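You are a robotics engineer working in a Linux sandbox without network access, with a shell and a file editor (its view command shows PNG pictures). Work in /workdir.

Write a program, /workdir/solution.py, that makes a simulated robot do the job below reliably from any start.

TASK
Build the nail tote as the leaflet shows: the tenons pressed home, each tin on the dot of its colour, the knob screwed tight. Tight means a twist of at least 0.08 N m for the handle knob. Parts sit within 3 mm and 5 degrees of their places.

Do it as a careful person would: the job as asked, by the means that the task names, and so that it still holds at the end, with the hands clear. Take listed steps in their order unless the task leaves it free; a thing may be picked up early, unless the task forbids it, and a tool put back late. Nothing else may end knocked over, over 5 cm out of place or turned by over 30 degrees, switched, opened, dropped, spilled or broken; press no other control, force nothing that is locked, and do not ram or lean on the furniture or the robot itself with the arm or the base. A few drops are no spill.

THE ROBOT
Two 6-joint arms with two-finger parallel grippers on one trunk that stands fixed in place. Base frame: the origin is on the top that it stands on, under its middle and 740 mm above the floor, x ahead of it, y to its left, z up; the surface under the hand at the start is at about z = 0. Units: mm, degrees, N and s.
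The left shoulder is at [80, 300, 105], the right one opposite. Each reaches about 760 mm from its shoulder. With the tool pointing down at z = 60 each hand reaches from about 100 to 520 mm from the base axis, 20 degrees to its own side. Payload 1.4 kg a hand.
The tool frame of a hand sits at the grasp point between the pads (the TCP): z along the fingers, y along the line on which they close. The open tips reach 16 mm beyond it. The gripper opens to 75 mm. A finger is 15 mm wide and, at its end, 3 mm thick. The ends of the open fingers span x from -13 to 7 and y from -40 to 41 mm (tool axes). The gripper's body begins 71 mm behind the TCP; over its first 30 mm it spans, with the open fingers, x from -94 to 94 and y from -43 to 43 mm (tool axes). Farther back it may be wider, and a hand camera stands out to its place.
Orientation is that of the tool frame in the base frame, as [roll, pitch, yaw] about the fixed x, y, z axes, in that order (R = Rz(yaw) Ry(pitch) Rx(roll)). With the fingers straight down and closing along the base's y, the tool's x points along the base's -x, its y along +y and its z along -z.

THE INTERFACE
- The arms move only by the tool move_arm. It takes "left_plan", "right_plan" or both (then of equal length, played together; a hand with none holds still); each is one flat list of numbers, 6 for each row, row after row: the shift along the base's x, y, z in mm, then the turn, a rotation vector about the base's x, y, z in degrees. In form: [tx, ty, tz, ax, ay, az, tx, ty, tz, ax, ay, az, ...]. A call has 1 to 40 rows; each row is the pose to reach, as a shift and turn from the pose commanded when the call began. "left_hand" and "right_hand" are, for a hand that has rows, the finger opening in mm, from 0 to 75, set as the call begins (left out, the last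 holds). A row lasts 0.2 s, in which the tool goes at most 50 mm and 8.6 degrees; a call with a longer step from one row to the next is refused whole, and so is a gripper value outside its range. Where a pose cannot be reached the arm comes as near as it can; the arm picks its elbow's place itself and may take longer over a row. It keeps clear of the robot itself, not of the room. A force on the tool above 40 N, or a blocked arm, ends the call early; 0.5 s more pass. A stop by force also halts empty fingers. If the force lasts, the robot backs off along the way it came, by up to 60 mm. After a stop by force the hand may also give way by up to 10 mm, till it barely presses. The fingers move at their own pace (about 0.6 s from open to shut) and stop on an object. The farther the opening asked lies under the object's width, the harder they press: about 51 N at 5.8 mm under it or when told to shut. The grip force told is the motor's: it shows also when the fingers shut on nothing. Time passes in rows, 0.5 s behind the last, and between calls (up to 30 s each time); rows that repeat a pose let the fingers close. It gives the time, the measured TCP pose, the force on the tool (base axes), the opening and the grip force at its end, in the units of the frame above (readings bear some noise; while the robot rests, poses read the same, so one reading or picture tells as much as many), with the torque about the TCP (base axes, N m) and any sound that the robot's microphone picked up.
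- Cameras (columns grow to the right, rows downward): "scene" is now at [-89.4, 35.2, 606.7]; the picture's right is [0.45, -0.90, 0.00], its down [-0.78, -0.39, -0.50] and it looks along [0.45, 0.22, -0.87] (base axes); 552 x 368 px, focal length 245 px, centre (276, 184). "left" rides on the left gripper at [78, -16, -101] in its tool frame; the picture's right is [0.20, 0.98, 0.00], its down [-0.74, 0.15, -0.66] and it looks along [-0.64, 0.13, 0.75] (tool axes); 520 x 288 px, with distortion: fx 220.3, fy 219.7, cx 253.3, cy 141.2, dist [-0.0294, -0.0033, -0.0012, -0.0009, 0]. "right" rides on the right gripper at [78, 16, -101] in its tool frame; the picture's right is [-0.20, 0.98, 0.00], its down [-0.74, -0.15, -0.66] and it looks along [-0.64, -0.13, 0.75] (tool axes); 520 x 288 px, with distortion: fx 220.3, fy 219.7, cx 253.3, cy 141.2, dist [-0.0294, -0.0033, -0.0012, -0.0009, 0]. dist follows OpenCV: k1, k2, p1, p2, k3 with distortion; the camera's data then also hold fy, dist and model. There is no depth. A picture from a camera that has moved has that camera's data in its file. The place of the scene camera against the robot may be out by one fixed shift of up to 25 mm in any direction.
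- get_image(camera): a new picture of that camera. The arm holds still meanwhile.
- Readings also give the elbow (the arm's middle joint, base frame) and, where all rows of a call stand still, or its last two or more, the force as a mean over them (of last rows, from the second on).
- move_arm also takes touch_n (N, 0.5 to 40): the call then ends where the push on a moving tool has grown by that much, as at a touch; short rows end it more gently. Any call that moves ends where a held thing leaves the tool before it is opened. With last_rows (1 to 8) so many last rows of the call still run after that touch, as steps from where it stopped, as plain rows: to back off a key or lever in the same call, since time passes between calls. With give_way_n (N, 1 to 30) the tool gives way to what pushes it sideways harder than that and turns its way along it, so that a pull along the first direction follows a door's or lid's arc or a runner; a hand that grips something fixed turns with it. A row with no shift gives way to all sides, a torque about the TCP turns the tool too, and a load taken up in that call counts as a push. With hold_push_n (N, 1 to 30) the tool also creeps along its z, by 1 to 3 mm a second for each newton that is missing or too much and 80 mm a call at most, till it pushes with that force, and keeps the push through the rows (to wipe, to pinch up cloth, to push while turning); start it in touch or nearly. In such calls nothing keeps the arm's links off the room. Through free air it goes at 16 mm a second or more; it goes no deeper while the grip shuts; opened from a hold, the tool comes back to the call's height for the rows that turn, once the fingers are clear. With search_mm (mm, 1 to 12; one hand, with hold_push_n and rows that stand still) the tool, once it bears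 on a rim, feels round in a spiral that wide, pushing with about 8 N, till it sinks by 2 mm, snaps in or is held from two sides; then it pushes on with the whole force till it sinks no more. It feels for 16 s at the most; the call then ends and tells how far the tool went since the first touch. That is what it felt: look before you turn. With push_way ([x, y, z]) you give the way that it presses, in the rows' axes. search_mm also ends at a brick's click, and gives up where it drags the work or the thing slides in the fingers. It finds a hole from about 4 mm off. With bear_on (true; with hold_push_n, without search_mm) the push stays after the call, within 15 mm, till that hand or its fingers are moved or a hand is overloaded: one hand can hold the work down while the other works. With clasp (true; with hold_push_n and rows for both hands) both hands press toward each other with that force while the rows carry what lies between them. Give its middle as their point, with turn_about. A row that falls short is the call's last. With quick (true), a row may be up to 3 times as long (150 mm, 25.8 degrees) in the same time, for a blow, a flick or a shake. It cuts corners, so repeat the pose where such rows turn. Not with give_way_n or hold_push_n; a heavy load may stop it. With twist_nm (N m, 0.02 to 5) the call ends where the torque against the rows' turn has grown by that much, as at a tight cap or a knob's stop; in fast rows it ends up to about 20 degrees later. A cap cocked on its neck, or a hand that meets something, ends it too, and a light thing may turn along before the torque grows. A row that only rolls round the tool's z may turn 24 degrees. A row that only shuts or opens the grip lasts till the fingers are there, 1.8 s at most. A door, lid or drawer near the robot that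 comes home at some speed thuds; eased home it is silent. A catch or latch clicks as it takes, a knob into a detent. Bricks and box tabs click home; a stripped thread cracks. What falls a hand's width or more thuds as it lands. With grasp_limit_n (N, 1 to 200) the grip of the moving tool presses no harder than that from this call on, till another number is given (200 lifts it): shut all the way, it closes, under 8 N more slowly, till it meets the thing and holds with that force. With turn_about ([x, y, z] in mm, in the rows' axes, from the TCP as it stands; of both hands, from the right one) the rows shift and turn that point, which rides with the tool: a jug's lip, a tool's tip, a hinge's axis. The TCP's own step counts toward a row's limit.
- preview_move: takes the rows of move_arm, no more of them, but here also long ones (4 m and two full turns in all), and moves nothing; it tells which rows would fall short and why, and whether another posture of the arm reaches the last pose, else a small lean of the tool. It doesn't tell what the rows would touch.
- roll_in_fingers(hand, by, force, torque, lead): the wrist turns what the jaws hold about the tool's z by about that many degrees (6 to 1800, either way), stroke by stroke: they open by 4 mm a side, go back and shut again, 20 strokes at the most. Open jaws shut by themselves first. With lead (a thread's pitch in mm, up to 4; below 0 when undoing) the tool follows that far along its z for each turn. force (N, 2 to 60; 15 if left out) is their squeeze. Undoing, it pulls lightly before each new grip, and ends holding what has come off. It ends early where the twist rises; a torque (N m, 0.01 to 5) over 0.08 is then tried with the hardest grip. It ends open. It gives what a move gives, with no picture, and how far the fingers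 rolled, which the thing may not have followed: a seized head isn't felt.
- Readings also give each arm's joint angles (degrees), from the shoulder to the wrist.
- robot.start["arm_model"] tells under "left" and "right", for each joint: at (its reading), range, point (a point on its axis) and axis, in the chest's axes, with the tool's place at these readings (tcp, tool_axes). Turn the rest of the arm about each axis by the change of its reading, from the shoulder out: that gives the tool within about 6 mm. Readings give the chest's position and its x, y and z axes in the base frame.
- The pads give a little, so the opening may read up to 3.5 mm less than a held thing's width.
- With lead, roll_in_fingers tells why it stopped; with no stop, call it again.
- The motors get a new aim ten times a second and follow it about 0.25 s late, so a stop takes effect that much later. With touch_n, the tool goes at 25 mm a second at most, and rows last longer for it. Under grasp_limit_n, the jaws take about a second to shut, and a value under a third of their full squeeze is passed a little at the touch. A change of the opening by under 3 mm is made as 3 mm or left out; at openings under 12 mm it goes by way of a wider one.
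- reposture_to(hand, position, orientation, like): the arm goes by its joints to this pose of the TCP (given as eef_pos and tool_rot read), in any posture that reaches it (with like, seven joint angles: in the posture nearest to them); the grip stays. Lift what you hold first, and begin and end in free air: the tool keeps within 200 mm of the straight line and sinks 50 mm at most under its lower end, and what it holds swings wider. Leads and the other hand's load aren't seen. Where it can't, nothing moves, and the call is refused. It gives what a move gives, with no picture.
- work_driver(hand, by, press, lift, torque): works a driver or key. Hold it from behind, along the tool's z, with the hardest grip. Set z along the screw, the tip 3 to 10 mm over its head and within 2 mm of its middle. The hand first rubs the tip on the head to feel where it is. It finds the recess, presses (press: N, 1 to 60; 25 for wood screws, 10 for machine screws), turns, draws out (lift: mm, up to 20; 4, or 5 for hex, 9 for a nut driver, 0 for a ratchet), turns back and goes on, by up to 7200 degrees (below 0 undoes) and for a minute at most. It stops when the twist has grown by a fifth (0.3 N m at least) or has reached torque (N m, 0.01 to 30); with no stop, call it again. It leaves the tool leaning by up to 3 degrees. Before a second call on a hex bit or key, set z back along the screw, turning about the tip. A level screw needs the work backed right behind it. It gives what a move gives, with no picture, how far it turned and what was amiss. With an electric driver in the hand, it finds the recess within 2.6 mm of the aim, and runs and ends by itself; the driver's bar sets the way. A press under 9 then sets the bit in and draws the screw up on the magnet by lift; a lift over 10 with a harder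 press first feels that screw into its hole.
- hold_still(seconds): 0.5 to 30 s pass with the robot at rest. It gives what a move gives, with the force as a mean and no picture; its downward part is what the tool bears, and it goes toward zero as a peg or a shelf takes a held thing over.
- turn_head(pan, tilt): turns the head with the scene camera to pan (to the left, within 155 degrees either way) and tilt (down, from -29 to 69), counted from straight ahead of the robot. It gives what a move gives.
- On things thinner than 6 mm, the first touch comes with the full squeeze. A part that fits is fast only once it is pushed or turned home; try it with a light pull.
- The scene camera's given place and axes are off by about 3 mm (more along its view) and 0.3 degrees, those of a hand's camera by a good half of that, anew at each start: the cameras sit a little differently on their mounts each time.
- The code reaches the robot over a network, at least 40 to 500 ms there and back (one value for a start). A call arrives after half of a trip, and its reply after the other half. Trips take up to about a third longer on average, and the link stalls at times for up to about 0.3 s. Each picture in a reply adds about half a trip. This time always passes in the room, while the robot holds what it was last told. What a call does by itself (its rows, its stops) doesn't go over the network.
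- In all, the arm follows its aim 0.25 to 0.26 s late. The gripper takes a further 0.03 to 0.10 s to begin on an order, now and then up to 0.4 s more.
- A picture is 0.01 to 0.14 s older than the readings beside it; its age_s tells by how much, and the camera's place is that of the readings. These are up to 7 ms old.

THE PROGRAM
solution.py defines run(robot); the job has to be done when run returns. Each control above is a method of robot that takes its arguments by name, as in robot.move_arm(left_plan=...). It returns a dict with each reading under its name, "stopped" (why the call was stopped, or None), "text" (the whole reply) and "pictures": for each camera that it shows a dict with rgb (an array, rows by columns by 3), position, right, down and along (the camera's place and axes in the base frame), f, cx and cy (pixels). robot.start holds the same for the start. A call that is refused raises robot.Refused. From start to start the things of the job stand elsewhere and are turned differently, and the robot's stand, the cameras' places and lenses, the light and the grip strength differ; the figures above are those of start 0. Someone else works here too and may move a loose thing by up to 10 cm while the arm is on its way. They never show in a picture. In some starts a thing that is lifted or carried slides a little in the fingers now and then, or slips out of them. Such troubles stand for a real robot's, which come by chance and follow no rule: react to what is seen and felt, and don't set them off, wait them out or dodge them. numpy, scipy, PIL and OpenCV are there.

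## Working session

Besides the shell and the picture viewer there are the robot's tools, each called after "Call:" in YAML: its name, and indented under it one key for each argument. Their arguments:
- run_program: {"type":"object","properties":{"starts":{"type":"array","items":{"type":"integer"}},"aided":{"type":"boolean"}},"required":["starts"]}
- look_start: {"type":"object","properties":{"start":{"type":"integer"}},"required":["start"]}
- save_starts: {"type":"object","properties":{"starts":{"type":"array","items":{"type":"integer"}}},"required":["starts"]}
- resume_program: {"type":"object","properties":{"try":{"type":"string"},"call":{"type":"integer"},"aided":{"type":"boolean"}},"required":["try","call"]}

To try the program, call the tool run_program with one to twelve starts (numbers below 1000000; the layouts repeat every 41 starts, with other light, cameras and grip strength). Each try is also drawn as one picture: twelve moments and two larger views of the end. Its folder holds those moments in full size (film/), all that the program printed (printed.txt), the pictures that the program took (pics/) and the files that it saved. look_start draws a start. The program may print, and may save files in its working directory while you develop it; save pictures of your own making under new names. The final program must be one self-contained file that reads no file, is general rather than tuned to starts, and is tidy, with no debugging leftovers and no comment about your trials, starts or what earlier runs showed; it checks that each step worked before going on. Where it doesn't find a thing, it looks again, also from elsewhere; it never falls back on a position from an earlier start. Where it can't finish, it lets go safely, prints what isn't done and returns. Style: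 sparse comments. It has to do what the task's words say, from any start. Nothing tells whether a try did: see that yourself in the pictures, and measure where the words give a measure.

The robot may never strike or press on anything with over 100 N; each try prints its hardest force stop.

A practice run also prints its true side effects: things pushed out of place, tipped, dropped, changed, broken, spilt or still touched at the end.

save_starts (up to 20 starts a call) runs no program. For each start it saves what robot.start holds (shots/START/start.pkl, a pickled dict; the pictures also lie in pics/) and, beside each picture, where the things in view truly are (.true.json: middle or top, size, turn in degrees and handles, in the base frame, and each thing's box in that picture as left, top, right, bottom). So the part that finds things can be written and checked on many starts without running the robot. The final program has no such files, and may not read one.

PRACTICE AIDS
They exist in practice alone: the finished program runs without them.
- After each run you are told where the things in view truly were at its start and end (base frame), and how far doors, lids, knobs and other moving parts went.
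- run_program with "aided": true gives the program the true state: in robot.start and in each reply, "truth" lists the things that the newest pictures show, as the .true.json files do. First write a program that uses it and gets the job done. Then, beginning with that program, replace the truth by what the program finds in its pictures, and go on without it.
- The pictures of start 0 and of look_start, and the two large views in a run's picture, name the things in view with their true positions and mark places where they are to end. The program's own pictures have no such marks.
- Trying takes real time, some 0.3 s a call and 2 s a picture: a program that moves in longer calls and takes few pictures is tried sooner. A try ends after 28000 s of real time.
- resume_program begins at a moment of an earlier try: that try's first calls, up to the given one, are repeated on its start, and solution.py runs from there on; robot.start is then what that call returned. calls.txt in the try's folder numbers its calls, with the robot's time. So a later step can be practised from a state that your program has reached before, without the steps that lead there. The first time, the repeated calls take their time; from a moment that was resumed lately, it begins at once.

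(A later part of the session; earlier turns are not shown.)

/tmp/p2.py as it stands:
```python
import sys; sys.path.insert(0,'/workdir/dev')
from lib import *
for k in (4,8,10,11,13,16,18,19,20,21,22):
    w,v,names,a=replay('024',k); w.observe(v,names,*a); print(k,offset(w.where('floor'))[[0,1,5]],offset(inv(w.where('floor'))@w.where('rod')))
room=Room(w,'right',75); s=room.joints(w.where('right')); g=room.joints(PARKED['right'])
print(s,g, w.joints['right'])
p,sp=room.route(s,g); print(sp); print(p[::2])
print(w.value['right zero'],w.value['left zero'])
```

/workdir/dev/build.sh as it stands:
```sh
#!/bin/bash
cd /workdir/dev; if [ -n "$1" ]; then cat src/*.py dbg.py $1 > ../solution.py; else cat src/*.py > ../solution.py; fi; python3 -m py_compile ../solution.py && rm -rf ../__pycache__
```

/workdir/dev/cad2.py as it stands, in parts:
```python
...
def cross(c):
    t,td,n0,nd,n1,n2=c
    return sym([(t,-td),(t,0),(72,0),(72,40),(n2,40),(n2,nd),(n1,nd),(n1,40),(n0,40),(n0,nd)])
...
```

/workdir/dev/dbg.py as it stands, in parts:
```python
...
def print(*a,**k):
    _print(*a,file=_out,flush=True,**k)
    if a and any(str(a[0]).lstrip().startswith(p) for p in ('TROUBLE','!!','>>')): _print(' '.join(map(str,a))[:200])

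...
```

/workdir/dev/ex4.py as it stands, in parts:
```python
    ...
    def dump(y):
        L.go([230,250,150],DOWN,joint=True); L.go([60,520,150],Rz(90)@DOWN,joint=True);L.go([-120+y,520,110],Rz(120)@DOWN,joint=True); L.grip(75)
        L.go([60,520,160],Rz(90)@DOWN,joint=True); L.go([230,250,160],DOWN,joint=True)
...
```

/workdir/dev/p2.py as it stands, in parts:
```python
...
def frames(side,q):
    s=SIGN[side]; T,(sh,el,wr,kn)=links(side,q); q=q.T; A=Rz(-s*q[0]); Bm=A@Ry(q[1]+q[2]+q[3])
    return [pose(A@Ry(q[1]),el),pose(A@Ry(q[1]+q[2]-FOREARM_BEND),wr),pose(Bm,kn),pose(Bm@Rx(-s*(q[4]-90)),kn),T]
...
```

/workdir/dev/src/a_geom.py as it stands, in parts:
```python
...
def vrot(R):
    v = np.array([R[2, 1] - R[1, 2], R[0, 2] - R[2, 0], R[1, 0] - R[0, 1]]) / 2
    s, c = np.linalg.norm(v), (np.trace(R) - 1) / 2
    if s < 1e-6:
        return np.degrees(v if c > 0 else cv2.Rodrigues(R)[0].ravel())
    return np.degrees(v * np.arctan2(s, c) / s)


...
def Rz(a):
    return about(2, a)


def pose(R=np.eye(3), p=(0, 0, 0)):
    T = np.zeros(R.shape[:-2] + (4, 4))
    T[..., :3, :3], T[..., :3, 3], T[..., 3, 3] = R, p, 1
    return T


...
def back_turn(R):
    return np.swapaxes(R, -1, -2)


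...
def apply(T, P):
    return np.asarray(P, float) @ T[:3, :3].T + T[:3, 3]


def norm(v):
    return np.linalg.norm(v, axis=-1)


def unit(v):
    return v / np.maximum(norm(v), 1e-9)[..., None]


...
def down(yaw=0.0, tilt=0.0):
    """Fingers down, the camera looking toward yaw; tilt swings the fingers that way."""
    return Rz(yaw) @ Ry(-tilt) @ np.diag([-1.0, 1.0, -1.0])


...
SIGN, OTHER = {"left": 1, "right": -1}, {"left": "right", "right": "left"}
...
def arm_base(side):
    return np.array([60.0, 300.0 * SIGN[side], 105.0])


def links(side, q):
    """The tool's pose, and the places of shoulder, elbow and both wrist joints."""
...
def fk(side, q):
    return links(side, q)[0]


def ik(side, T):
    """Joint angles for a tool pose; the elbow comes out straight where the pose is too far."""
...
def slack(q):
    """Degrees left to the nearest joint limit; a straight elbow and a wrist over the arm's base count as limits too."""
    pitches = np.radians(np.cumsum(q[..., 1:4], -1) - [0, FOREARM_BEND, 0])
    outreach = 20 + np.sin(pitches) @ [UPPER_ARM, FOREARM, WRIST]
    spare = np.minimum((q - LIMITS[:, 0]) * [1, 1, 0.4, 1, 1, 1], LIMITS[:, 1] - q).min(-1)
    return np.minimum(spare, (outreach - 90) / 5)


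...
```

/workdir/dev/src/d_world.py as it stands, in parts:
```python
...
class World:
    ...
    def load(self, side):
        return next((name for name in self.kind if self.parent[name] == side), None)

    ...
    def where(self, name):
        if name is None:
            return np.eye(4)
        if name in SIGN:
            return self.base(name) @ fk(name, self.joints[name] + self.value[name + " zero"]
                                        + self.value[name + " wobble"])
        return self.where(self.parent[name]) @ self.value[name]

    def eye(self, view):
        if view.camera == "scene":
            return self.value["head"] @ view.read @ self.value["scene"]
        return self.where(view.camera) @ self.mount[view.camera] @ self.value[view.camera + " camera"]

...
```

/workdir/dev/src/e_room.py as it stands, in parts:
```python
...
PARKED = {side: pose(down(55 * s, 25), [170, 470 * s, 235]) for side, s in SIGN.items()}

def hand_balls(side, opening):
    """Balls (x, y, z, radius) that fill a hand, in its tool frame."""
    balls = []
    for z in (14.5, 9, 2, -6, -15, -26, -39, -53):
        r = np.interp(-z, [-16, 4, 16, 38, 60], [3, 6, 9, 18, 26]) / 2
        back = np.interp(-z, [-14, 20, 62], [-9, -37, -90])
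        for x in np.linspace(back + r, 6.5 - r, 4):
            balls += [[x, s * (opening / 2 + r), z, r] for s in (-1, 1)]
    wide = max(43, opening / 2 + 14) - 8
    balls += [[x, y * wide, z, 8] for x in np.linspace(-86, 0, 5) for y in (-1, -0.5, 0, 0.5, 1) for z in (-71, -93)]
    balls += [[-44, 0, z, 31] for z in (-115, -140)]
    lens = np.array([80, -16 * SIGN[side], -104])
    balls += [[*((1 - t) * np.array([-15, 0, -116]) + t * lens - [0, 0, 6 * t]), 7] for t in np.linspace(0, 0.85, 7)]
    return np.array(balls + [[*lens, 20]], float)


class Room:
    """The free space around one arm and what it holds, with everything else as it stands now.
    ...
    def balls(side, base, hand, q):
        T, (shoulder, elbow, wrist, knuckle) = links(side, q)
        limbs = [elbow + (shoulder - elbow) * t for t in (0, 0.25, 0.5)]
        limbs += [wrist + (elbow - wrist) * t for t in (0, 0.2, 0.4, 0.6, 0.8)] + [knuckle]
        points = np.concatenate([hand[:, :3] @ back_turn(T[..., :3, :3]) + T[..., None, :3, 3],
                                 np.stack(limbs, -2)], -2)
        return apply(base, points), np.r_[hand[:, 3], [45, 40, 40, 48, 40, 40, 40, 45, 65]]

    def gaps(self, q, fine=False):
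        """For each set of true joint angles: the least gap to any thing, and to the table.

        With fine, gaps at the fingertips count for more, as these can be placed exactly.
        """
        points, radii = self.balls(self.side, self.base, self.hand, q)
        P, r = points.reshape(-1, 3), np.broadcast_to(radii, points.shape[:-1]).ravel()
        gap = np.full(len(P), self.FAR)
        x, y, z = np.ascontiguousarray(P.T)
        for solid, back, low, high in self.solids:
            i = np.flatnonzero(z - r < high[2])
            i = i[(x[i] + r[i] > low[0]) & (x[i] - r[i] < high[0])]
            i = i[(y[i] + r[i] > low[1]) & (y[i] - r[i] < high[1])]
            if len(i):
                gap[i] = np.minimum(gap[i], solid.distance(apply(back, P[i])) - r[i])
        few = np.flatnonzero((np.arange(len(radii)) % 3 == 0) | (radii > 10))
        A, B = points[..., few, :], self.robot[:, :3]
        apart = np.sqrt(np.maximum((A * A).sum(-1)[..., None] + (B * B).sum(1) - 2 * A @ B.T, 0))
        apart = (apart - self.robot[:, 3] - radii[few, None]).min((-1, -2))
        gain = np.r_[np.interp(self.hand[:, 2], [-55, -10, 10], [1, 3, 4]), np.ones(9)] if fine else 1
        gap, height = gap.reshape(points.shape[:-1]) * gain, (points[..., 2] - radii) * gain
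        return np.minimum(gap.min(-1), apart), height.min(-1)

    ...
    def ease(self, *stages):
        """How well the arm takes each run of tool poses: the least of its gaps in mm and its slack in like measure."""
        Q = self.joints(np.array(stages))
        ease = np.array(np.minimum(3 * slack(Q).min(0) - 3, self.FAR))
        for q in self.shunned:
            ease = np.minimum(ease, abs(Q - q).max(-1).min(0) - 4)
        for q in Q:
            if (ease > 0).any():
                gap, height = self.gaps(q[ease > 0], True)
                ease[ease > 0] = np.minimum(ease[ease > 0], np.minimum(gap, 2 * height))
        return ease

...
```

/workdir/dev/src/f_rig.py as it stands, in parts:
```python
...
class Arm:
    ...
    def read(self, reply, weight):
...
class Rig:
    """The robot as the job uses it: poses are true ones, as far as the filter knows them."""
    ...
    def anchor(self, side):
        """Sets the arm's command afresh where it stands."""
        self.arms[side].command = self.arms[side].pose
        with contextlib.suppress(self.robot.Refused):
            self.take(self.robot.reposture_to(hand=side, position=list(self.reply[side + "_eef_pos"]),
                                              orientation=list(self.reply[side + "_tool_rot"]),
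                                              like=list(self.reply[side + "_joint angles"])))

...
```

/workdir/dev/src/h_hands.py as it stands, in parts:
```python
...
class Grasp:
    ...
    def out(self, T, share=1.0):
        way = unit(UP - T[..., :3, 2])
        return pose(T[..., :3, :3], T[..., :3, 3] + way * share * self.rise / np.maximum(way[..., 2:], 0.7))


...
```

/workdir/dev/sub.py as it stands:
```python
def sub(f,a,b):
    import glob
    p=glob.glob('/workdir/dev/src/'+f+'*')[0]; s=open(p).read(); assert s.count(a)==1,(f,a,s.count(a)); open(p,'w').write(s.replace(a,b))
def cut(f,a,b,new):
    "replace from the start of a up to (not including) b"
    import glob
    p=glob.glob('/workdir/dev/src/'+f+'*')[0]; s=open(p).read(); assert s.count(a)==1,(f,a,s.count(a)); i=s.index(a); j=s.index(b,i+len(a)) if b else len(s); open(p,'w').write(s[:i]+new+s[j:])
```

```bash
cd /workdir/dev; cat > p3.py <<'EOF'
from p2 import *
hb=hand_balls('left',75); hr=hand_balls('right',75)
def gap(ql,qr):
    A,ra=Room.balls('left',np.eye(4),hb,ql); C,rc=Room.balls('right',np.eye(4),hr,qr)
    return (norm(A[:,None]-C)-ra[:,None]-rc).min()
R=collections.defaultdict(list)
for n,(mover,qs,Q,t) in enumerate(D):
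    m=re.findall(r'(left|right) hand would fall short: .*?\(row (\d+): ([^;]*); short by ([\d.]+) mm and ([\d.]+)',t)
    if len(m)==1 and m[0][0]==mover and int(m[0][1])>2 and 'other arm' in m[0][2]:
        k=int(m[0][1])-1; q=(Q[k-1]+Q[k])/2; R[(mover,n//900)].append((gap(*((q,qs) if mover=='left' else (qs,q))),float(m[0][3]),float(m[0][4]),norm(fk(mover,Q[k])[:3,3]-fk(mover,Q[k-1])[:3,3])))
for k,v in R.items():
    v=np.array(v); print(k,len(v),np.histogram(v[:,0],np.arange(-50,71,10))[0],np.percentile(v[:,1:],[10,50,90],axis=0).T.ravel())
EOF
python3 p3.py
```

```text
(np.str_('right'), 0) 370 [ 1  7 40 87 94 54 41 26 17  1  2  0] [3.   5.   7.   0.   1.   3.   2.57 3.66 5.33]
(np.str_('left'), 0) 364 [ 0  4 29 93 78 64 32 34 23  6  1  0] [3.   5.   7.   1.   1.   3.   2.46 3.77 5.53]
(np.str_('right'), 1) 372 [ 1  7 40 94 71 55 45 30 23  5  1  0] [3.   5.   6.9  0.   1.   3.   2.59 3.67 5.3 ]
(np.str_('left'), 1) 372 [ 1  7 37 91 71 74 31 24 30  4  1  1] [3.   5.   7.   1.   1.   3.   2.63 3.72 5.52]
```

```bash
cd /workdir/dev; cat > p4.py <<'EOF'
from p2 import *
import sys
init=[(0,0,0,0,45),(1,0,0,-200,40),(1,0,0,-140,40),(1,0,0,-90,40),(1,0,0,-45,40),(1,0,0,0,45),(2,0,0,-40,40),(2,0,0,0,45),(2,40,0,0,40),(2,-40,0,0,40),(2,0,0,20,40),(3,0,0,0,45),(3,40,0,0,35),(3,-40,0,0,35),
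 (4,-44,0,-130,35),(4,-44,0,-95,35),(4,-44,35,-80,20),(4,-44,-35,-80,20),(4,-80,35,-80,20),(4,-80,-35,-80,20),(4,-5,35,-80,20),(4,-5,-35,-80,20),(4,80,-16,-104,25),(4,30,-10,-110,20),
 (4,0,38,8,10),(4,0,-38,8,10),(4,-20,42,-30,20),(4,-20,-42,-30,20),(4,0,0,0,10)]
link=np.array([i[0] for i in init]); P=np.array([i[1:] for i in init],float); P=np.c_[P,np.zeros(len(P))]
X=np.r_[B,F]; free=np.r_[np.zeros(len(B)),np.ones(len(F))]>0
FR=[np.stack(frames(s,X[:,k]),1)[:,link] for k,s in enumerate(SIGN)]
def model(P,tau):
    W=[]
    for k,s in enumerate((1,-1)):
        p=np.c_[P[:,0],s*P[:,1]+P[:,4],P[:,2]]; W.append((FR[k][...,:3,:3]@p[...,None])[...,0]+FR[k][...,:3,3])
    d=W[0][:,:,None]-W[1][:,None]; n=norm(d); G=n-P[:,3][:,None]-P[:,3]
    g=G.min((1,2)); w=np.exp(-(G-g[:,None,None])/tau); w/=w.sum((1,2),keepdims=True)
    return g,w,d/n[...,None]
m=v=0; test=np.arange(len(X))%6==0
for it in range(900):
    g,w,u=model(P,max(0.7,5-it/100)); r=np.where(free,np.minimum(g,0),g); e=np.clip(r,-6,6)*~test; w*=e[:,None,None]
    gl=np.einsum('nij,nijk->nik',w,u); gr=-np.einsum('nij,nijk->njk',w,u)
    a=np.einsum('nik,nikl->il',gl,FR[0][...,:3,:3]); b=np.einsum('nik,nikl->il',gr,FR[1][...,:3,:3])
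    G=np.c_[a[:,0]+b[:,0],a[:,1]-b[:,1],a[:,2]+b[:,2],-w.sum((0,2))-w.sum((0,1)),a[:,1]+b[:,1]]
    m=.9*m+.1*G; v=.99*v+.01*G*G; P-=(0.7 if it<650 else 0.2)*m/(np.sqrt(v/(1-.99**(it+1)))+1.0)
    if it%150==0 or it==899: print(it,np.percentile(r[~free&~test],[0,2,10,50,90,98,100]),np.percentile(r[~free&test],[0,2,10,50,90,98,100]))
g,w,u=model(P,.3); use=w.sum((0,1))+w.sum((0,2))
for l,p,n in zip(link,P,use): print(l,p.round(0),int(n))
EOF
time python3 p4.py
```

```text
0 [-44.95 -29.53 -20.65   1.78  21.78  33.16  58.96] [-44.52 -31.1  -23.38   2.14  22.92  31.97  36.17]
150 [-20.18  -8.26  -5.17   0.2    5.1    9.91  27.02] [-20.23 -11.05  -5.56   0.48   5.9   10.04  14.43]
300 [-14.79  -7.43  -4.36  -0.06   4.42   9.71  26.26] [-17.19 -10.53  -5.55   0.15   5.64  10.65  17.46]
450 [-16.87  -7.29  -4.27  -0.01   4.52  10.06  25.33] [-15.37 -11.18  -5.22   0.02   5.69  11.04  17.09]
600 [-17.01  -7.34  -4.32  -0.05   4.46   9.91  25.17] [-15.38 -11.12  -5.23   0.04   5.67  11.05  17.  ]
750 [-17.02  -7.36  -4.32  -0.04   4.47   9.89  25.18] [-15.39 -11.09  -5.25   0.05   5.68  11.08  16.97]
899 [-17.02  -7.36  -4.32  -0.04   4.47   9.89  25.18] [-15.39 -11.09  -5.25   0.05   5.68  11.07  16.97]
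0 [ 10. -22.  29.  48.  22.] 12
1 [ -48.  -20. -214.   47.  -19.] 15
1 [ -31.    4. -130.   38.    2.] 22
1 [-22.   9. -85.  39.  -1.] 29
1 [ -8.   8. -36.  47.   0.] 87
1 [-1. -2. -2. 46.  0.] 239
2 [ -4.  -0. -53.  44.  -0.] 172
2 [-67.   1. -19.  32.  -0.] 442
2 [ 26.  23. -19.  14. -11.] 4
2 [-73.   3.  12.  25.  -6.] 406
2 [-43.   2.  -1.  31.  -1.] 129
3 [  1.   2. -16.  30.   1.] 70
3 [ 25.  -1. -11.  -2.  27.] 13
3 [-77.   1.   7.  20.  12.] 325
4 [ -45.    1. -153.   30.    1.] 168
4 [ -21.   17. -123.    9.  -13.] 19
4 [ -8.  53. -71.  -2.  25.] 11
4 [ -45.  -43. -116.   -2.    1.] 42
4 [-89.  52. -58.   9.  -0.] 245
4 [-85. -51. -59.  13.   1.] 421
4 [-38.  26. -80.   2.  -6.] 10
4 [  5. -59. -60.   6.  -1.] 84
4 [  87.  -20. -108.   12.   -0.] 134
4 [  29.   -4. -124.    2.    5.] 19
4 [-5. 41. 13.  1.  0.] 35
4 [-13. -42.  -3.  11.   2.] 114
4 [-51.  50. -31.   5.   0.] 51
4 [-41. -62. -58.   6.   1.] 95
4 [ 20.  -7. -19.   7. -26.] 36
real	1m3.471s
user	0m58.987s
sys	0m4.396s
```

```bash
cd /workdir/dev; cat > ex21.py <<'EOF'
def sample_q(side, rnd, near):
    s = SIGN[side]
    while True:
        p = [rnd.uniform(-20, 170), s * rnd.uniform(-150, 330), rnd.uniform(10, 200)] if near else [rnd.uniform(150, 330), s * rnd.uniform(-50, 330), rnd.uniform(20, 250)]
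        R = down(rnd.uniform(-180, 180), rnd.uniform(-20, 50)) @ Rz(rnd.choice([0, rnd.uniform(-180, 180)]))
        q = ik(side, pose(R, p))
        if slack(q) > 2: return q
@guarded
def run(robot):
    rnd = np.random.default_rng(int(abs(robot.start['left_eef_pos'][2]) * 10)); out = []
    rig = Rig(robot)
    for s in SIGN: rig.anchor(s)
    t0 = time.time()
    def rows(side, Q):
        S = rig.arms[side].command
        return [float(v) for q in Q for T in [fk(side, q)] for v in np.r_[T[:3, 3] - S[:3, 3], vrot(T[:3, :3] @ S[:3, :3].T)]]
    body = np.r_[Room.MAST, [[*arm_base(s)[:2], z, 58] for s in SIGN for z in (20, 70, 120)]]
    while time.time() - t0 < 300 and len(out) < 600:
        mover = rnd.choice(['left', 'right']); still = OTHER[mover]
        def g(q):
            A, ra = Room.balls(mover, np.eye(4), hand_balls(mover, 75), q)
            return (norm(A[:, None] - body[:, :3]) - ra[:, None] - body[:, 3]).min()
        q1 = sample_q(mover, rnd, True)
        if g(q1) > rnd.choice([-25, -25, 10, 40]): continue
        q0 = sample_q(mover, rnd, False)
        if g(q0) < 50: continue
        t = np.linspace(0, 1, 21); G = np.array([g(q0 + (q1 - q0) * k) for k in t])
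        b = np.argmax(G < -25) or 20; a = np.flatnonzero(G[:b] > 50)[-1]
        Q = q0 + (q1 - q0) * np.linspace(t[max(a - 2, 0)], t[b], 39)[:, None]
        if slack(Q).min() < 1: continue
        Q = np.r_[Q[:1], Q]
        try: r = robot.preview_move(**{mover + '_plan': rows(mover, Q), still + '_plan': rows(still, [ik(still, PARKED[still])] * 40)})
        except robot.Refused as e: print('ref', str(e)[:100]); continue
        out.append((mover, None, Q, r['text']))
        pickle.dump(out, open('prev.pkl', 'wb'))
    print('>>', len(out), time.time() - t0)
EOF
./build.sh ex21.py
```

```text
(no output)
```

Call:
run_program:
  starts: [0,1]

```text
start 0: the program ran to its end; ended at 2 s after 2 calls; force stops 0; side effects: none; picture: runs/044_start0/film.png
truly, at the start (base frame, mm): tote floor middle [210.0, 120.0, 7.0], turned -90.0 degrees; long divider middle [335.0, 90.0, 24.0], turned -90.0 degrees; tote side middle [375.0, 90.0, 24.0], turned -90.0 degrees; tote side middle [415.0, 90.0, 24.0], turned -90.0 degrees; red nail tin middle [83.0, 18.0, 29.0], turned 103.0 degrees; yellow nail tin middle [91.0, 168.0, 29.0], turned -138.0 degrees; blue nail tin middle [350.0, -83.0, 29.0], turned 155.0 degrees; white nail tin middle [211.0, -56.0, 29.0], turned 26.0 degrees; black nail tin middle [86.0, -154.0, 29.0], turned -18.0 degrees; orange nail tin middle [215.0, -147.0, 29.0], turned 33.0 degrees; handle rod middle [359.0, 340.0, 22.0], turned 0.0 degrees; cross divider middle [210.0, 297.0, 30.0], turned -90.0 degrees; cross divider middle [210.0, 339.0, 30.0], turned -90.0 degrees; tote end middle [210.0, 381.0, 87.0], turned -90.0 degrees; tote end middle [210.0, 423.0, 87.0], turned -90.0 degrees; handle knob middle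 [209.0, -220.0, 11.0], turned -140.0 degrees
truly, at the end (base frame, mm): tote floor middle [210.0, 120.0, 7.0], turned -90.0 degrees; long divider middle [335.0, 90.0, 24.0], turned -90.0 degrees; tote side middle [375.0, 90.0, 24.0], turned -90.0 degrees; tote side middle [415.0, 90.0, 24.0], turned -90.0 degrees; red nail tin middle [83.0, 18.0, 29.0], turned 103.0 degrees; yellow nail tin middle [91.0, 168.0, 29.0], turned -138.0 degrees; blue nail tin middle [350.0, -83.0, 29.0], turned 155.0 degrees; white nail tin middle [211.0, -56.0, 29.0], turned 26.0 degrees; black nail tin middle [86.0, -154.0, 29.0], turned -18.0 degrees; orange nail tin middle [215.0, -147.0, 29.0], turned 33.0 degrees; handle rod middle [359.0, 340.0, 22.0], turned 0.0 degrees; cross divider middle [210.0, 297.0, 30.0], turned -90.0 degrees; cross divider middle [210.0, 339.0, 30.0], turned -90.0 degrees; tote end middle [210.0, 381.0, 87.0], turned -90.0 degrees; tote end middle [210.0, 423.0, 87.0], turned -90.0 degrees; handle knob middle [209.0, -220.0, 11.0], turned -140.0 degrees
>> 0 300.0001838207245

start 1: the program ran to its end; ended at 2 s after 2 calls; force stops 0; side effects: none; picture: runs/044_start1/film.png
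truly, at the start (base frame, mm): tote floor middle [322.0, 139.0, 7.0], turned -94.0 degrees; long divider middle [435.0, 90.0, 24.0], turned -90.0 degrees; tote side middle [475.0, 90.0, 24.0], turned -90.0 degrees; tote side middle [515.0, 90.0, 24.0], turned -90.0 degrees; red nail tin middle [455.0, -103.0, 29.0], turned -8.0 degrees; yellow nail tin middle [385.0, -62.0, 29.0], turned -77.0 degrees; blue nail tin middle [452.0, -193.0, 29.0], turned 137.0 degrees; white nail tin middle [230.0, -38.0, 29.0], turned -170.0 degrees; black nail tin middle [89.0, 41.0, 29.0], turned -95.0 degrees; orange nail tin middle [301.0, -96.0, 29.0], turned -174.0 degrees; handle rod middle [459.0, 340.0, 22.0], turned 0.0 degrees; cross divider middle [310.0, 297.0, 30.0], turned -90.0 degrees; cross divider middle [310.0, 339.0, 30.0], turned -90.0 degrees; tote end middle [310.0, 381.0, 87.0], turned -90.0 degrees; tote end middle [310.0, 423.0, 87.0], turned -90.0 degrees; handle knob middle [123.0, 161.0, 11.0], turned 96.0 degrees
truly, at the end (base frame, mm): tote floor middle [322.0, 139.0, 7.0], turned -94.0 degrees; long divider middle [435.0, 90.0, 24.0], turned -90.0 degrees; tote side middle [475.0, 90.0, 24.0], turned -90.0 degrees; tote side middle [515.0, 90.0, 24.0], turned -90.0 degrees; red nail tin middle [455.0, -103.0, 29.0], turned -8.0 degrees; yellow nail tin middle [385.0, -62.0, 29.0], turned -77.0 degrees; blue nail tin middle [452.0, -193.0, 29.0], turned 137.0 degrees; white nail tin middle [230.0, -38.0, 29.0], turned -170.0 degrees; black nail tin middle [89.0, 41.0, 29.0], turned -95.0 degrees; orange nail tin middle [301.0, -96.0, 29.0], turned -174.0 degrees; handle rod middle [459.0, 340.0, 22.0], turned 0.0 degrees; cross divider middle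 [310.0, 297.0, 30.0], turned -90.0 degrees; cross divider middle [310.0, 339.0, 30.0], turned -90.0 degrees; tote end middle [310.0, 381.0, 87.0], turned -90.0 degrees; tote end middle [310.0, 423.0, 87.0], turned -90.0 degrees; handle knob middle [123.0, 161.0, 11.0], turned 96.0 degrees
>> 0 300.00025606155396
```

```bash
cd /workdir/dev; export PYTHONPATH=/workdir/dev; cat sub.py; python3 - <<'EOF'
from sub import *
cut('e_',"        T, (shoulder, elbow, wrist, knuckle) = links(side, q)\n        limbs","    def gaps(self","""        T, (shoulder, elbow, wrist, knuckle) = links(side, q)
        across = unit(np.cross(elbow - shoulder, wrist - elbow))
        limbs = []
        for (a, b), balls in zip(((shoulder, elbow), (elbow, wrist), (wrist, knuckle)), LIMBS):
            along = unit(b - a)
            limbs += [b + x * np.cross(across, along) + z * along for x, z, _ in balls]
        points = np.concatenate([hand[:, :3] @ back_turn(T[..., :3, :3]) + T[..., None, :3, 3],
                                 np.stack(limbs, -2)], -2)
        return apply(base, points), np.r_[hand[:, 3], [r for balls in LIMBS for _, _, r in balls]]

""")
sub('e_',"\n\ndef hand_balls","""# Balls (x, z, radius) that fill the upper arm, the forearm and the wrist, from the far joint of each.
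LIMBS = ([(0, 0, 48), (0, -60, 40), (0, -110, 36)],
         [(0, 0, 46), (-8, -40, 46), (-20, -85, 40), (-30, -130, 40), (-40, -175, 42), (-45, -215, 46)],
         [(-4, -45, 44), (0, -5, 34), (-40, -2, 34), (-70, -3, 36)])


def hand_balls""")
sub('e_',"""        gain = np.r_[np.interp(self.hand[:, 2], [-55, -10, 10], [1, 3, 4]), np.ones(9)] if fine else 1
""","""        gain = np.ones(len(radii))
        if fine:
            gain[:len(self.hand)] = np.interp(self.hand[:, 2], [-55, -10, 10], [1, 3, 4])
""")
sub('e_',"for z in (-115, -140)]","for z in (-115, -145)]")
sub('e_',"""        ease = np.array(np.minimum(3 * slack(Q).min(0) - 3, self.FAR))
        for q in self.shunned:
            ease = np.minimum(ease, abs(Q - q).max(-1).min(0) - 4)
""","""        ease = np.array(np.minimum(3 * slack(Q).min(0) - 3, self.FAR))
        for q in self.shunned:
            ease = np.array(np.minimum(ease, abs(Q - q).max(-1).min(0) - 4))
""")
EOF
sed -n 1,12p src/e_room.py; python3 p3.py
sed -i 's/return (norm(A\[:, None\] - body\[:, :3\]) - ra\[:, None\] - body\[:, 3\]).min()/return np.delete(norm(A[:, None] - body[:, :3]) - ra[:, None] - body[:, 3], [-11, -12, -13], 0).min()/' ex21.py
cat > p5.py <<'EOF'
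from lib import *
exec(open('ex21.py').read().split('@guarded')[0])
rnd=np.random.default_rng(0)
body = np.r_[Room.MAST, [[*arm_base(s)[:2], z, 58] for s in SIGN for z in (20, 70, 120)]]
def g(q):
    A, ra = Room.balls('left', np.eye(4), hand_balls('left', 75), q)
    return np.delete(norm(A[:, None] - body[:, :3]) - ra[:, None] - body[:, 3], [-11, -12, -13], 0).min()
for near in (0,1): print(np.percentile([g(sample_q('left',rnd,near)) for _ in range(200)],[5,25,50,75,95]))
EOF
python3 p5.py
```

```text
def sub(f,a,b):
    import glob
    p=glob.glob('/workdir/dev/src/'+f+'*')[0]; s=open(p).read(); assert s.count(a)==1,(f,a,s.count(a)); open(p,'w').write(s.replace(a,b))
def cut(f,a,b,new):
    "replace from the start of a up to (not including) b"
    import glob
    p=glob.glob('/workdir/dev/src/'+f+'*')[0]; s=open(p).read(); assert s.count(a)==1,(f,a,s.count(a)); i=s.index(a); j=s.index(b,i+len(a)) if b else len(s); open(p,'w').write(s[:i]+new+s[j:])
# ---------------------------------------------------------------- keeping clear

PARKED = {side: pose(down(55 * s, 25), [170, 470 * s, 235]) for side, s in SIGN.items()}
# Balls (x, z, radius) that fill the upper arm, the forearm and the wrist, from the far joint of each.
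LIMBS = ([(0, 0, 48), (0, -60, 40), (0, -110, 36)],
         [(0, 0, 46), (-8, -40, 46), (-20, -85, 40), (-30, -130, 40), (-40, -175, 42), (-45, -215, 46)],
         [(-4, -45, 44), (0, -5, 34), (-40, -2, 34), (-70, -3, 36)])


def hand_balls(side, opening):
    """Balls (x, y, z, radius) that fill a hand, in its tool frame."""
    balls = []Traceback (most recent call last):
  File "/workdir/dev/p3.py", line 1, in <module>
    from p2 import *
  File "/workdir/dev/p2.py", line 1, in <module>
    from lib import *
  File "/workdir/dev/lib.py", line 3, in <module>
    exec(compile(''.join(open(f).read() for f in sorted(glob.glob(_d+'/src/*.py'))),'all.py','exec'))
    ~~~~^^^^^^^^^^^^^^^^^^^^^^^^^^^^^^^^^^^^^^^^^^^^^^^^^^^^^^^^^^^^^^^^^^^^^^^^^^^^^^^^^^^^^^^^^^^^^
  File "all.py", line 8, in <module>
    im=cv2.resize(v.rgb,None,fx=k,fy=k,interpolation=cv2.INTER_CUBIC)
    ^^^^^^
ModuleNotFoundError: No module named 'cv2'
Traceback (most recent call last):
  File "/workdir/dev/p5.py", line 1, in <module>
    from lib import *
  File "/workdir/dev/lib.py", line 3, in <module>
    exec(compile(''.join(open(f).read() for f in sorted(glob.glob(_d+'/src/*.py'))),'all.py','exec'))
    ~~~~^^^^^^^^^^^^^^^^^^^^^^^^^^^^^^^^^^^^^^^^^^^^^^^^^^^^^^^^^^^^^^^^^^^^^^^^^^^^^^^^^^^^^^^^^^^^^
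  File "all.py", line 8, in <module>
    im=cv2.resize(v.rgb,None,fx=k,fy=k,interpolation=cv2.INTER_CUBIC)
    ^^^^^^
ModuleNotFoundError: No module named 'cv2'
```

```bash
cd /workdir/dev; python3 p3.py; python3 p5.py
```

```text
(np.str_('right'), 0) 370 [  0   0  10  86 157 101  14   2   0   0   0   0] [3.   5.   7.   0.   1.   3.   2.57 3.66 5.33]
(np.str_('left'), 0) 364 [  0   1   6  91 139 106  15   2   3   1   0   0] [3.   5.   7.   1.   1.   3.   2.46 3.77 5.53]
(np.str_('right'), 1) 372 [  0   0  10  91 153  98  15   2   3   0   0   0] [3.   5.   6.9  0.   1.   3.   2.59 3.67 5.3 ]
(np.str_('left'), 1) 372 [  0   1   6  81 150 113  17   2   1   1   0   0] [3.   5.   7.   1.   1.   3.   2.63 3.72 5.52]
[  9.5   62.52 108.08 149.75 187.68]
[-51.44 -33.62  -1.03  22.95  67.21]
```

```bash
cd /workdir/dev; sed -i 's/time.time() - t0 < 300 and len(out) < 600/time.time() - t0 < 200 and len(out) < 600/' ex21.py; ./build.sh ex21.py
```

```text
(no output)
```

Call:
run_program:
  starts: [0,1]

```text
start 0: the program ran to its end; ended at 109 s after 562 calls; force stops 0; side effects: none; picture: runs/045_start0/film.png
truly, at the start (base frame, mm): tote floor middle [210.0, 120.0, 7.0], turned -90.0 degrees; long divider middle [335.0, 90.0, 24.0], turned -90.0 degrees; tote side middle [375.0, 90.0, 24.0], turned -90.0 degrees; tote side middle [415.0, 90.0, 24.0], turned -90.0 degrees; red nail tin middle [83.0, 18.0, 29.0], turned 103.0 degrees; yellow nail tin middle [91.0, 168.0, 29.0], turned -138.0 degrees; blue nail tin middle [350.0, -83.0, 29.0], turned 155.0 degrees; white nail tin middle [211.0, -56.0, 29.0], turned 26.0 degrees; black nail tin middle [86.0, -154.0, 29.0], turned -18.0 degrees; orange nail tin middle [215.0,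 -147.0, 29.0], turned 33.0 degrees; handle rod middle [359.0, 340.0, 22.0], turned 0.0 degrees; cross divider middle [210.0, 297.0, 30.0], turned -90.0 degrees; cross divider middle [210.0, 339.0, 30.0], turned -90.0 degrees; tote end middle [210.0, 381.0, 87.0], turned -90.0 degrees; tote end middle [210.0, 423.0, 87.0], turned -90.0 degrees; handle knob middle [209.0, -220.0, 11.0], turned -140.0 degrees
truly, at the end (base frame, mm): tote floor middle [210.0, 120.0, 7.0], turned -90.0 degrees; long divider middle [335.0, 90.0, 24.0], turned -90.0 degrees; tote side middle [375.0, 90.0, 24.0], turned -90.0 degrees; tote side middle [415.0, 90.0, 24.0], turned -90.0 degrees; red nail tin middle [83.0, 18.0, 29.0], turned 103.0 degrees; yellow nail tin middle [91.0, 168.0, 29.0], turned -138.0 degrees; blue nail tin middle [350.0, -83.0, 29.0], turned 155.0 degrees; white nail tin middle [211.0, -56.0, 29.0], turned 26.0 degrees; black nail tin middle [86.0, -154.0, 29.0], turned -18.0 degrees; orange nail tin middle [215.0, -147.0, 29.0], turned 33.0 degrees; handle rod middle [359.0, 340.0, 22.0], turned 0.0 degrees; cross divider middle [210.0, 297.0, 30.0], turned -90.0 degrees; cross divider middle [210.0, 339.0, 30.0], turned -90.0 degrees; tote end middle [210.0, 381.0, 87.0], turned -90.0 degrees; tote end middle [210.0, 423.0, 87.0], turned -90.0 degrees; handle knob middle [209.0, -220.0, 11.0], turned -140.0 degrees
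>> 560 200.15308022499084

start 1: the program ran to its end; ended at 93 s after 565 calls; force stops 0; side effects: none; picture: runs/045_start1/film.png
truly, at the start (base frame, mm): tote floor middle [322.0, 139.0, 7.0], turned -94.0 degrees; long divider middle [435.0, 90.0, 24.0], turned -90.0 degrees; tote side middle [475.0, 90.0, 24.0], turned -90.0 degrees; tote side middle [515.0, 90.0, 24.0], turned -90.0 degrees; red nail tin middle [455.0, -103.0, 29.0], turned -8.0 degrees; yellow nail tin middle [385.0, -62.0, 29.0], turned -77.0 degrees; blue nail tin middle [452.0, -193.0, 29.0], turned 137.0 degrees; white nail tin middle [230.0, -38.0, 29.0], turned -170.0 degrees; black nail tin middle [89.0, 41.0, 29.0], turned -95.0 degrees; orange nail tin middle [301.0, -96.0, 29.0], turned -174.0 degrees; handle rod middle [459.0, 340.0, 22.0], turned 0.0 degrees; cross divider middle [310.0, 297.0, 30.0], turned -90.0 degrees; cross divider middle [310.0, 339.0, 30.0], turned -90.0 degrees; tote end middle [310.0, 381.0, 87.0], turned -90.0 degrees; tote end middle [310.0, 423.0, 87.0], turned -90.0 degrees; handle knob middle [123.0, 161.0, 11.0], turned 96.0 degrees
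truly, at the end (base frame, mm): tote floor middle [322.0, 139.0, 7.0], turned -94.0 degrees; long divider middle [435.0, 90.0, 24.0], turned -90.0 degrees; tote side middle [475.0, 90.0, 24.0], turned -90.0 degrees; tote side middle [515.0, 90.0, 24.0], turned -90.0 degrees; red nail tin middle [455.0, -103.0, 29.0], turned -8.0 degrees; yellow nail tin middle [385.0, -62.0, 29.0], turned -77.0 degrees; blue nail tin middle [452.0, -193.0, 29.0], turned 137.0 degrees; white nail tin middle [230.0, -38.0, 29.0], turned -170.0 degrees; black nail tin middle [89.0, 41.0, 29.0], turned -95.0 degrees; orange nail tin middle [301.0, -96.0, 29.0], turned -174.0 degrees; handle rod middle [459.0, 340.0, 22.0], turned 0.0 degrees; cross divider middle [310.0, 297.0, 30.0], turned -90.0 degrees; cross divider middle [310.0, 339.0, 30.0], turned -90.0 degrees; tote end middle [310.0, 381.0, 87.0], turned -90.0 degrees; tote end middle [310.0, 423.0, 87.0], turned -90.0 degrees; handle knob middle [123.0, 161.0, 11.0], turned 96.0 degrees
>> 563 200.98399090766907
```

```bash
cd /workdir/dev; cat > p6.py <<'EOF'
from lib import *
import re,collections
D=[]
for s in (0,1): D+=pickle.load(open(f'/workdir/runs/045_start{s}/prev.pkl','rb'))
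c=collections.Counter()
for mover,qs,Q,t in D:
    c[tuple((m[0]==mover,m[1]=='1',m[2][:40]) for m in re.findall(r'(left|right) hand would fall short: .*?\(row (\d+): ([^;]*);',t))]+=1
for k,v in c.most_common(8): print(v,k)
body = np.r_[Room.MAST, [[*arm_base(s)[:2], z, 58] for s in SIGN for z in (20, 70, 120)]]
names=['finger']*64+['body']*50+['motor']*2+['stalk']*7+['cam']+['up']*3+['fore']*6+['wrist']*2+['m5']*2
R=collections.defaultdict(list); P=[]
for mover,qs,Q,t in D:
    m=re.findall(r'(left|right) hand would fall short: .*?\(row (\d+): ([^;]*);',t)
    if len(m)==1 and m[0][0]==mover and int(m[0][1])>2 and 'meet' in m[0][2]:
        k=int(m[0][1])-1; q=(Q[k-1]+Q[k])/2; tag=m[0][2][-10:]
    elif not m: q=Q[-1]; tag='free'
    else: continue
    A,ra=Room.balls(mover,np.eye(4),hand_balls(mover,75),q); G=norm(A[:,None]-body[:,:3])-ra[:,None]-body[:,3]; G[-13:-10]=999
    i,j=np.unravel_index(G.argmin(),G.shape); R[(tag,names[i],'mast%d'%j if j<9 else 'base%d'%((j-9)%3))].append(G.min())
for k,v in sorted(R.items()):
    if len(v)>2: print(k,len(v),np.percentile(v,[0,10,50,90,100]).round(0))
EOF
python3 p6.py
```

```text
579 ((True, False, "the arm would meet the robot's body"),)
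447 ()
44 ((True, False, 'joint 6 at its end (1 is at the shoulder'),)
41 ((True, False, 'the arm would meet the other arm'),)
6 ((True, True, 'joint 6 at its end (1 is at the shoulder'),)
5 ((True, False, 'joint 4 at its end (1 is at the shoulder'),)
1 ((True, False, 'joint 4, 6 at its end (1 is at the shoul'),)
(' other arm', 'body', 'base2') 3 [17. 19. 26. 34. 36.]
(' other arm', 'cam', 'mast2') 11 [-17. -16.   7.  22.  25.]
(' other arm', 'cam', 'mast3') 9 [-26. -19.   2.  42.  44.]
(' other arm', 'finger', 'mast1') 3 [-5. -4. -4. 20. 25.]
(' other arm', 'finger', 'mast2') 7 [-1.  5. 16. 26. 33.]
(' other arm', 'fore', 'mast5') 5 [-3. -0.  4. 49. 50.]
("bot's body", 'body', 'mast1') 20 [-23. -20. -15.  -8.  -5.]
("bot's body", 'body', 'mast2') 68 [-34. -30. -21. -15.   8.]
("bot's body", 'body', 'mast3') 25 [-35. -33. -25. -19.  -6.]
("bot's body", 'body', 'mast4') 4 [-33. -32. -28. -24. -23.]
("bot's body", 'cam', 'base1') 3 [-2. -1.  4.  9. 11.]
("bot's body", 'cam', 'base2') 60 [-16.  -9.   0.  12.  41.]
("bot's body", 'cam', 'mast1') 19 [-35. -28. -24. -20.  20.]
("bot's body", 'cam', 'mast2') 25 [-37. -34. -24. -15.  -9.]
("bot's body", 'cam', 'mast3') 15 [-44. -34. -22. -17. -15.]
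("bot's body", 'finger', 'base0') 5 [ 1.  4. 27. 39. 41.]
("bot's body", 'finger', 'base1') 19 [-3. -2.  7. 33. 43.]
("bot's body", 'finger', 'base2') 28 [-2.  0.  8. 16. 35.]
("bot's body", 'finger', 'mast0') 12 [-16. -12. -11.  -4.  -2.]
("bot's body", 'finger', 'mast1') 140 [-27. -23. -16.  -8.  40.]
("bot's body", 'finger', 'mast2') 82 [-37. -32. -25. -20. -10.]
("bot's body", 'finger', 'mast3') 12 [-36. -35. -26. -21. -21.]
("bot's body", 'fore', 'mast4') 3 [-27. -25. -18.  -6.  -3.]
("bot's body", 'm5', 'mast2') 5 [-28. -21.   2.  26.  33.]
("bot's body", 'm5', 'mast3') 14 [-44. -34.  -8.  10.  17.]
("bot's body", 'm5', 'mast4') 4 [-33. -32. -28. -11.  -4.]
('free', 'body', 'mast1') 4 [-20. -17.   4.  23.  25.]
('free', 'body', 'mast2') 27 [-35. -29. -18.  14.  31.]
('free', 'body', 'mast3') 24 [-36. -31. -14.  27.  37.]
('free', 'body', 'mast4') 7 [-35. -34. -27.  -2.   8.]
('free', 'cam', 'base2') 11 [-3.  0.  8. 29. 35.]
('free', 'cam', 'mast1') 11 [-32. -28.  -9.  22.  31.]
('free', 'cam', 'mast2') 43 [-35. -31. -27.   1.  12.]
('free', 'cam', 'mast3') 37 [-45. -33. -18.  23.  38.]
('free', 'cam', 'mast4') 13 [-35. -28. -25.  11.  16.]
('free', 'finger', 'base1') 5 [ 3.  7. 23. 37. 38.]
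('free', 'finger', 'base2') 15 [-1.  6. 23. 34. 39.]
('free', 'finger', 'mast0') 4 [ 6.  7.  9. 18. 22.]
('free', 'finger', 'mast1') 55 [-23. -15.   7.  30.  37.]
('free', 'finger', 'mast2') 71 [-33. -30. -16.  21.  40.]
('free', 'finger', 'mast3') 31 [-36. -30. -20.  16.  31.]
('free', 'fore', 'mast4') 6 [-38. -37. -31. -12.   2.]
('free', 'fore', 'mast5') 11 [-34. -32. -29.   2.  28.]
('free', 'm5', 'mast2') 3 [-33. -32. -29. -27. -27.]
('free', 'm5', 'mast3') 24 [-46. -39. -28.   2.  22.]
('free', 'm5', 'mast4') 31 [-46. -37. -29.   2.  28.]
```

```bash
cd /workdir/dev; cat >> p6.py <<'EOF'
print()
for mover,qs,Q,t in D:
    m=re.findall(r'(left|right) hand would fall short: .*?\(row (\d+): ([^;]*);',t)
    if len(m)==1 and m[0][0]==mover and int(m[0][1])>2 and 'body' in m[0][2]:
        k=int(m[0][1])-1; q=(Q[k-1]+Q[k])/2
        A,ra=Room.balls(mover,np.eye(4),hand_balls(mover,75),q); G=norm(A[:,None]-body[:,:3])-ra[:,None]-body[:,3]; G[-13:-10]=999
        i,j=np.unravel_index(G.argmin(),G.shape)
        if G.min()>12: print(mover[0],names[i],j,int(G.min()),(A[i]*[1,SIGN[mover],1]).round(),q.round(),(fk(mover,q)[:3,3]*[1,SIGN[mover],1]).round())
EOF
python3 p6.py | sed -n '/^$/,$p'
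```

```text
r cam 14 40 [159. 247. 158.] [ 72. -16. 136.  65.  88. -47.] [129. 176.  51.]
l finger 10 20 [106. 238.  49.] [ 55.  -5. 133.  73.  90. -42.] [147. 226.  52.]
l cam 11 25 [ 52. 227. 193.] [ 55. -14. 134.  71.  74.   7.] [ 81. 178.  74.]
l cam 11 21 [108. 289. 207.] [ 15. -12. 130.  80.  79. -14.] [146. 254.  86.]
r finger 14 16 [117. 236. 131.] [ 56. -30. 138.  74.  99. 100.] [124. 176.  71.]
r cam 14 13 [ 70. 269. 205.] [ 24. -25. 133.  79.  90.   4.] [138. 261.  92.]
r finger 14 16 [131. 253. 113.] [ 52. -27. 142.  70.  98. 102.] [130. 178.  49.]
l m5 3 17 [-52.  87. 223.] [118. -19. 134.  73.  94. -53.] [ 45. 171.  73.]
r finger 13 43 [ 93. 193.  82.] [ 71. -24. 144.  54.  93.  61.] [ 84. 141.  33.]
r cam 14 24 [ 63. 296. 222.] [ 67. -32. 129.  83.  83. -12.] [ 82. 217. 118.]
l finger 11 35 [ 85. 198. 128.] [ 84. -14. 132.  73.  90. -66.] [113. 169.  68.]
r finger 1 40 [83. 68. 95.] [ 71.  -5. 129.  70.  80.  22.] [ 63. 159.  62.]
l cam 1 20 [10. 94. 97.] [ 82. -42. 157.  42. 117. 102.] [122. 117.  30.]
l finger 1 29 [63. 76. 74.] [ 77.   5. 125.  76.  87.  16.] [ 66. 174.  61.]
r finger 13 35 [106. 216.  56.] [ 69.  -9. 134.  70.  91. -50.] [139. 194.  50.]
l finger 10 21 [100. 230.  59.] [ 56. -17. 134.  73.  88.  39.] [ 95. 190.  69.]
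r finger 12 35 [100. 384.  42.] [-53.  11. 127.  75.  93. -48.] [104. 425.  37.]
l m5 2 16 [ 20.  84. 183.] [100. -22. 146.  63. 122. -51.] [156. 173.  71.]
r finger 12 41 [ 99. 208.  36.] [ 76.  -3. 133.  68.  92. -47.] [129. 180.  41.]
l finger 10 31 [ 90. 205.  92.] [ 63. -32. 147.  60.  78.  83.] [ 56. 135.  56.]
l finger 11 21 [106. 221. 119.] [ 68. -15. 136.  73.  89. -65.] [140. 204.  58.]
r finger 13 14 [139. 284.  83.] [ -8. -19. 143.  66.  78.  49.] [172. 248.  46.]
l finger 10 25 [112. 220.  78.] [ 71. -29. 148.  55.  94. -67.] [154. 183.  32.]
r body 14 34 [103. 210. 103.] [ 84. -26. 152.  47. 112. -51.] [167. 174.  32.]
l m5 2 32 [ 67.  67. 198.] [ 88. -21. 144.  58.  95. -75.] [122. 152.  35.]
r finger 14 12 [140. 283. 111.] [ 19. -33. 142.  66.  99.  59.] [175. 249.  58.]
l body 11 29 [ 31. 212. 146.] [120. -33. 143.  60. 110.  50.] [ 10. 167.  56.]
r cam 14 17 [ 43. 295. 214.] [ 71. -38. 130.  80.  83.  -2.] [ 74. 208. 120.]
l finger 11 13 [111. 235. 122.] [ 58. -32. 140.  68.  92.  47.] [101. 185.  71.]
l finger 9 27 [ 94. 221.   4.] [ 55.  -3. 141.  59.  81.  29.] [ 86. 182.  16.]
```

```bash
cd /workdir/dev; cat > p7.py <<'EOF'
from lib import *
import re,collections
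D=[]
for s in (0,1): D+=pickle.load(open(f'/workdir/runs/045_start{s}/prev.pkl','rb'))
body = np.r_[Room.MAST, [[*arm_base(s)[:2], z, 58] for s in SIGN for z in (20, 70, 120)]]
body[:9,3]-=[8,10,16,18,18,18,0,0,0]
names=['finger']*64+['body']*50+['motor']*2+['stalk']*7+['cam']+['up']*3+['fore']*6+['wrist']*2+['m5']*2
def gaps(mover,q):
    A,ra=Room.balls(mover,np.eye(4),hand_balls(mover,75),q); G=norm(A[:,None]-body[:,:3])-ra[:,None]-body[:,3]; G[-13:-10]=999
    sh,el=links(mover,q)[1][:2]; u=unit(el-sh); t=np.clip((A-sh)@u,0,264); S=norm(A-sh-t[:,None]*u)-ra-35; S[-13:-4]=999
    return G.min(),S.min(),names[S.argmin()],int(t[S.argmin()])
fr=[]
for mover,qs,Q,t in D:
    m=re.findall(r'(left|right) hand would fall short: .*?\(row (\d+): ([^;]*);',t)
    if len(m)==1 and m[0][0]==mover and int(m[0][1])>2 and 'body' in m[0][2]:
        k=int(m[0][1])-1; q=(Q[k-1]+Q[k])/2; g=gaps(mover,q)
        if g[0]>12: print(np.round(g[:2]),g[2:],end='; ')
    elif not m: fr.append(gaps(mover,Q[-1])[1])
print(np.sort(fr)[:40].round())
EOF
python3 p7.py
```

```text
[14. 54.] ('finger', 0); [41. 45.] ('finger', 0); [20. 33.] ('finger', 0); [26. 19.] ('cam', 76); [22. -6.] ('cam', 94); [16. 24.] ('finger', 0); [12. 80.] ('body', 0); [13. -5.] ('cam', 90); [16. 19.] ('finger', 0); [24. 29.] ('finger', 0); [ 15. 182.] ('wrist', 264); [43. 48.] ('finger', 0); [24. -6.] ('cam', 107); [35. 41.] ('finger', 0); [50. 55.] ('cam', 74); [30. 46.] ('body', 0); [39. 41.] ('cam', 90); [36. 40.] ('finger', 0); [22. 41.] ('finger', 0); [22. 27.] ('finger', 0); [36. 56.] ('finger', 0); [14. 98.] ('finger', 19); [29. 35.] ('finger', 0); [41. 51.] ('finger', 0); [29. 50.] ('finger', 0); [32. 34.] ('finger', 0); [21. 26.] ('finger', 0); [14. 15.] ('finger', 0); [26. 34.] ('finger', 0); [23. -3.] ('cam',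 103); [35. 38.] ('body', 0); [42. 46.] ('finger', 0); [12. 15.] ('finger', 0); [ 24. 154.] ('wrist', 115); [30. 38.] ('body', 0); [18. 46.] ('finger', 0); [17. -2.] ('cam', 98); [13. 19.] ('finger', 0); [27. 49.] ('finger', 0); [15. 28.] ('cam', 20); [18. 49.] ('finger', 0); [-5. -2.  4.  5.  7. 10. 10. 11. 12. 14. 14. 14. 17. 18. 18. 19. 19. 21. 21. 23. 24. 24. 29. 29. 29. 30. 30. 32. 32. 33. 34. 34. 39. 40. 41. 41. 41. 42. 43. 43.]
```

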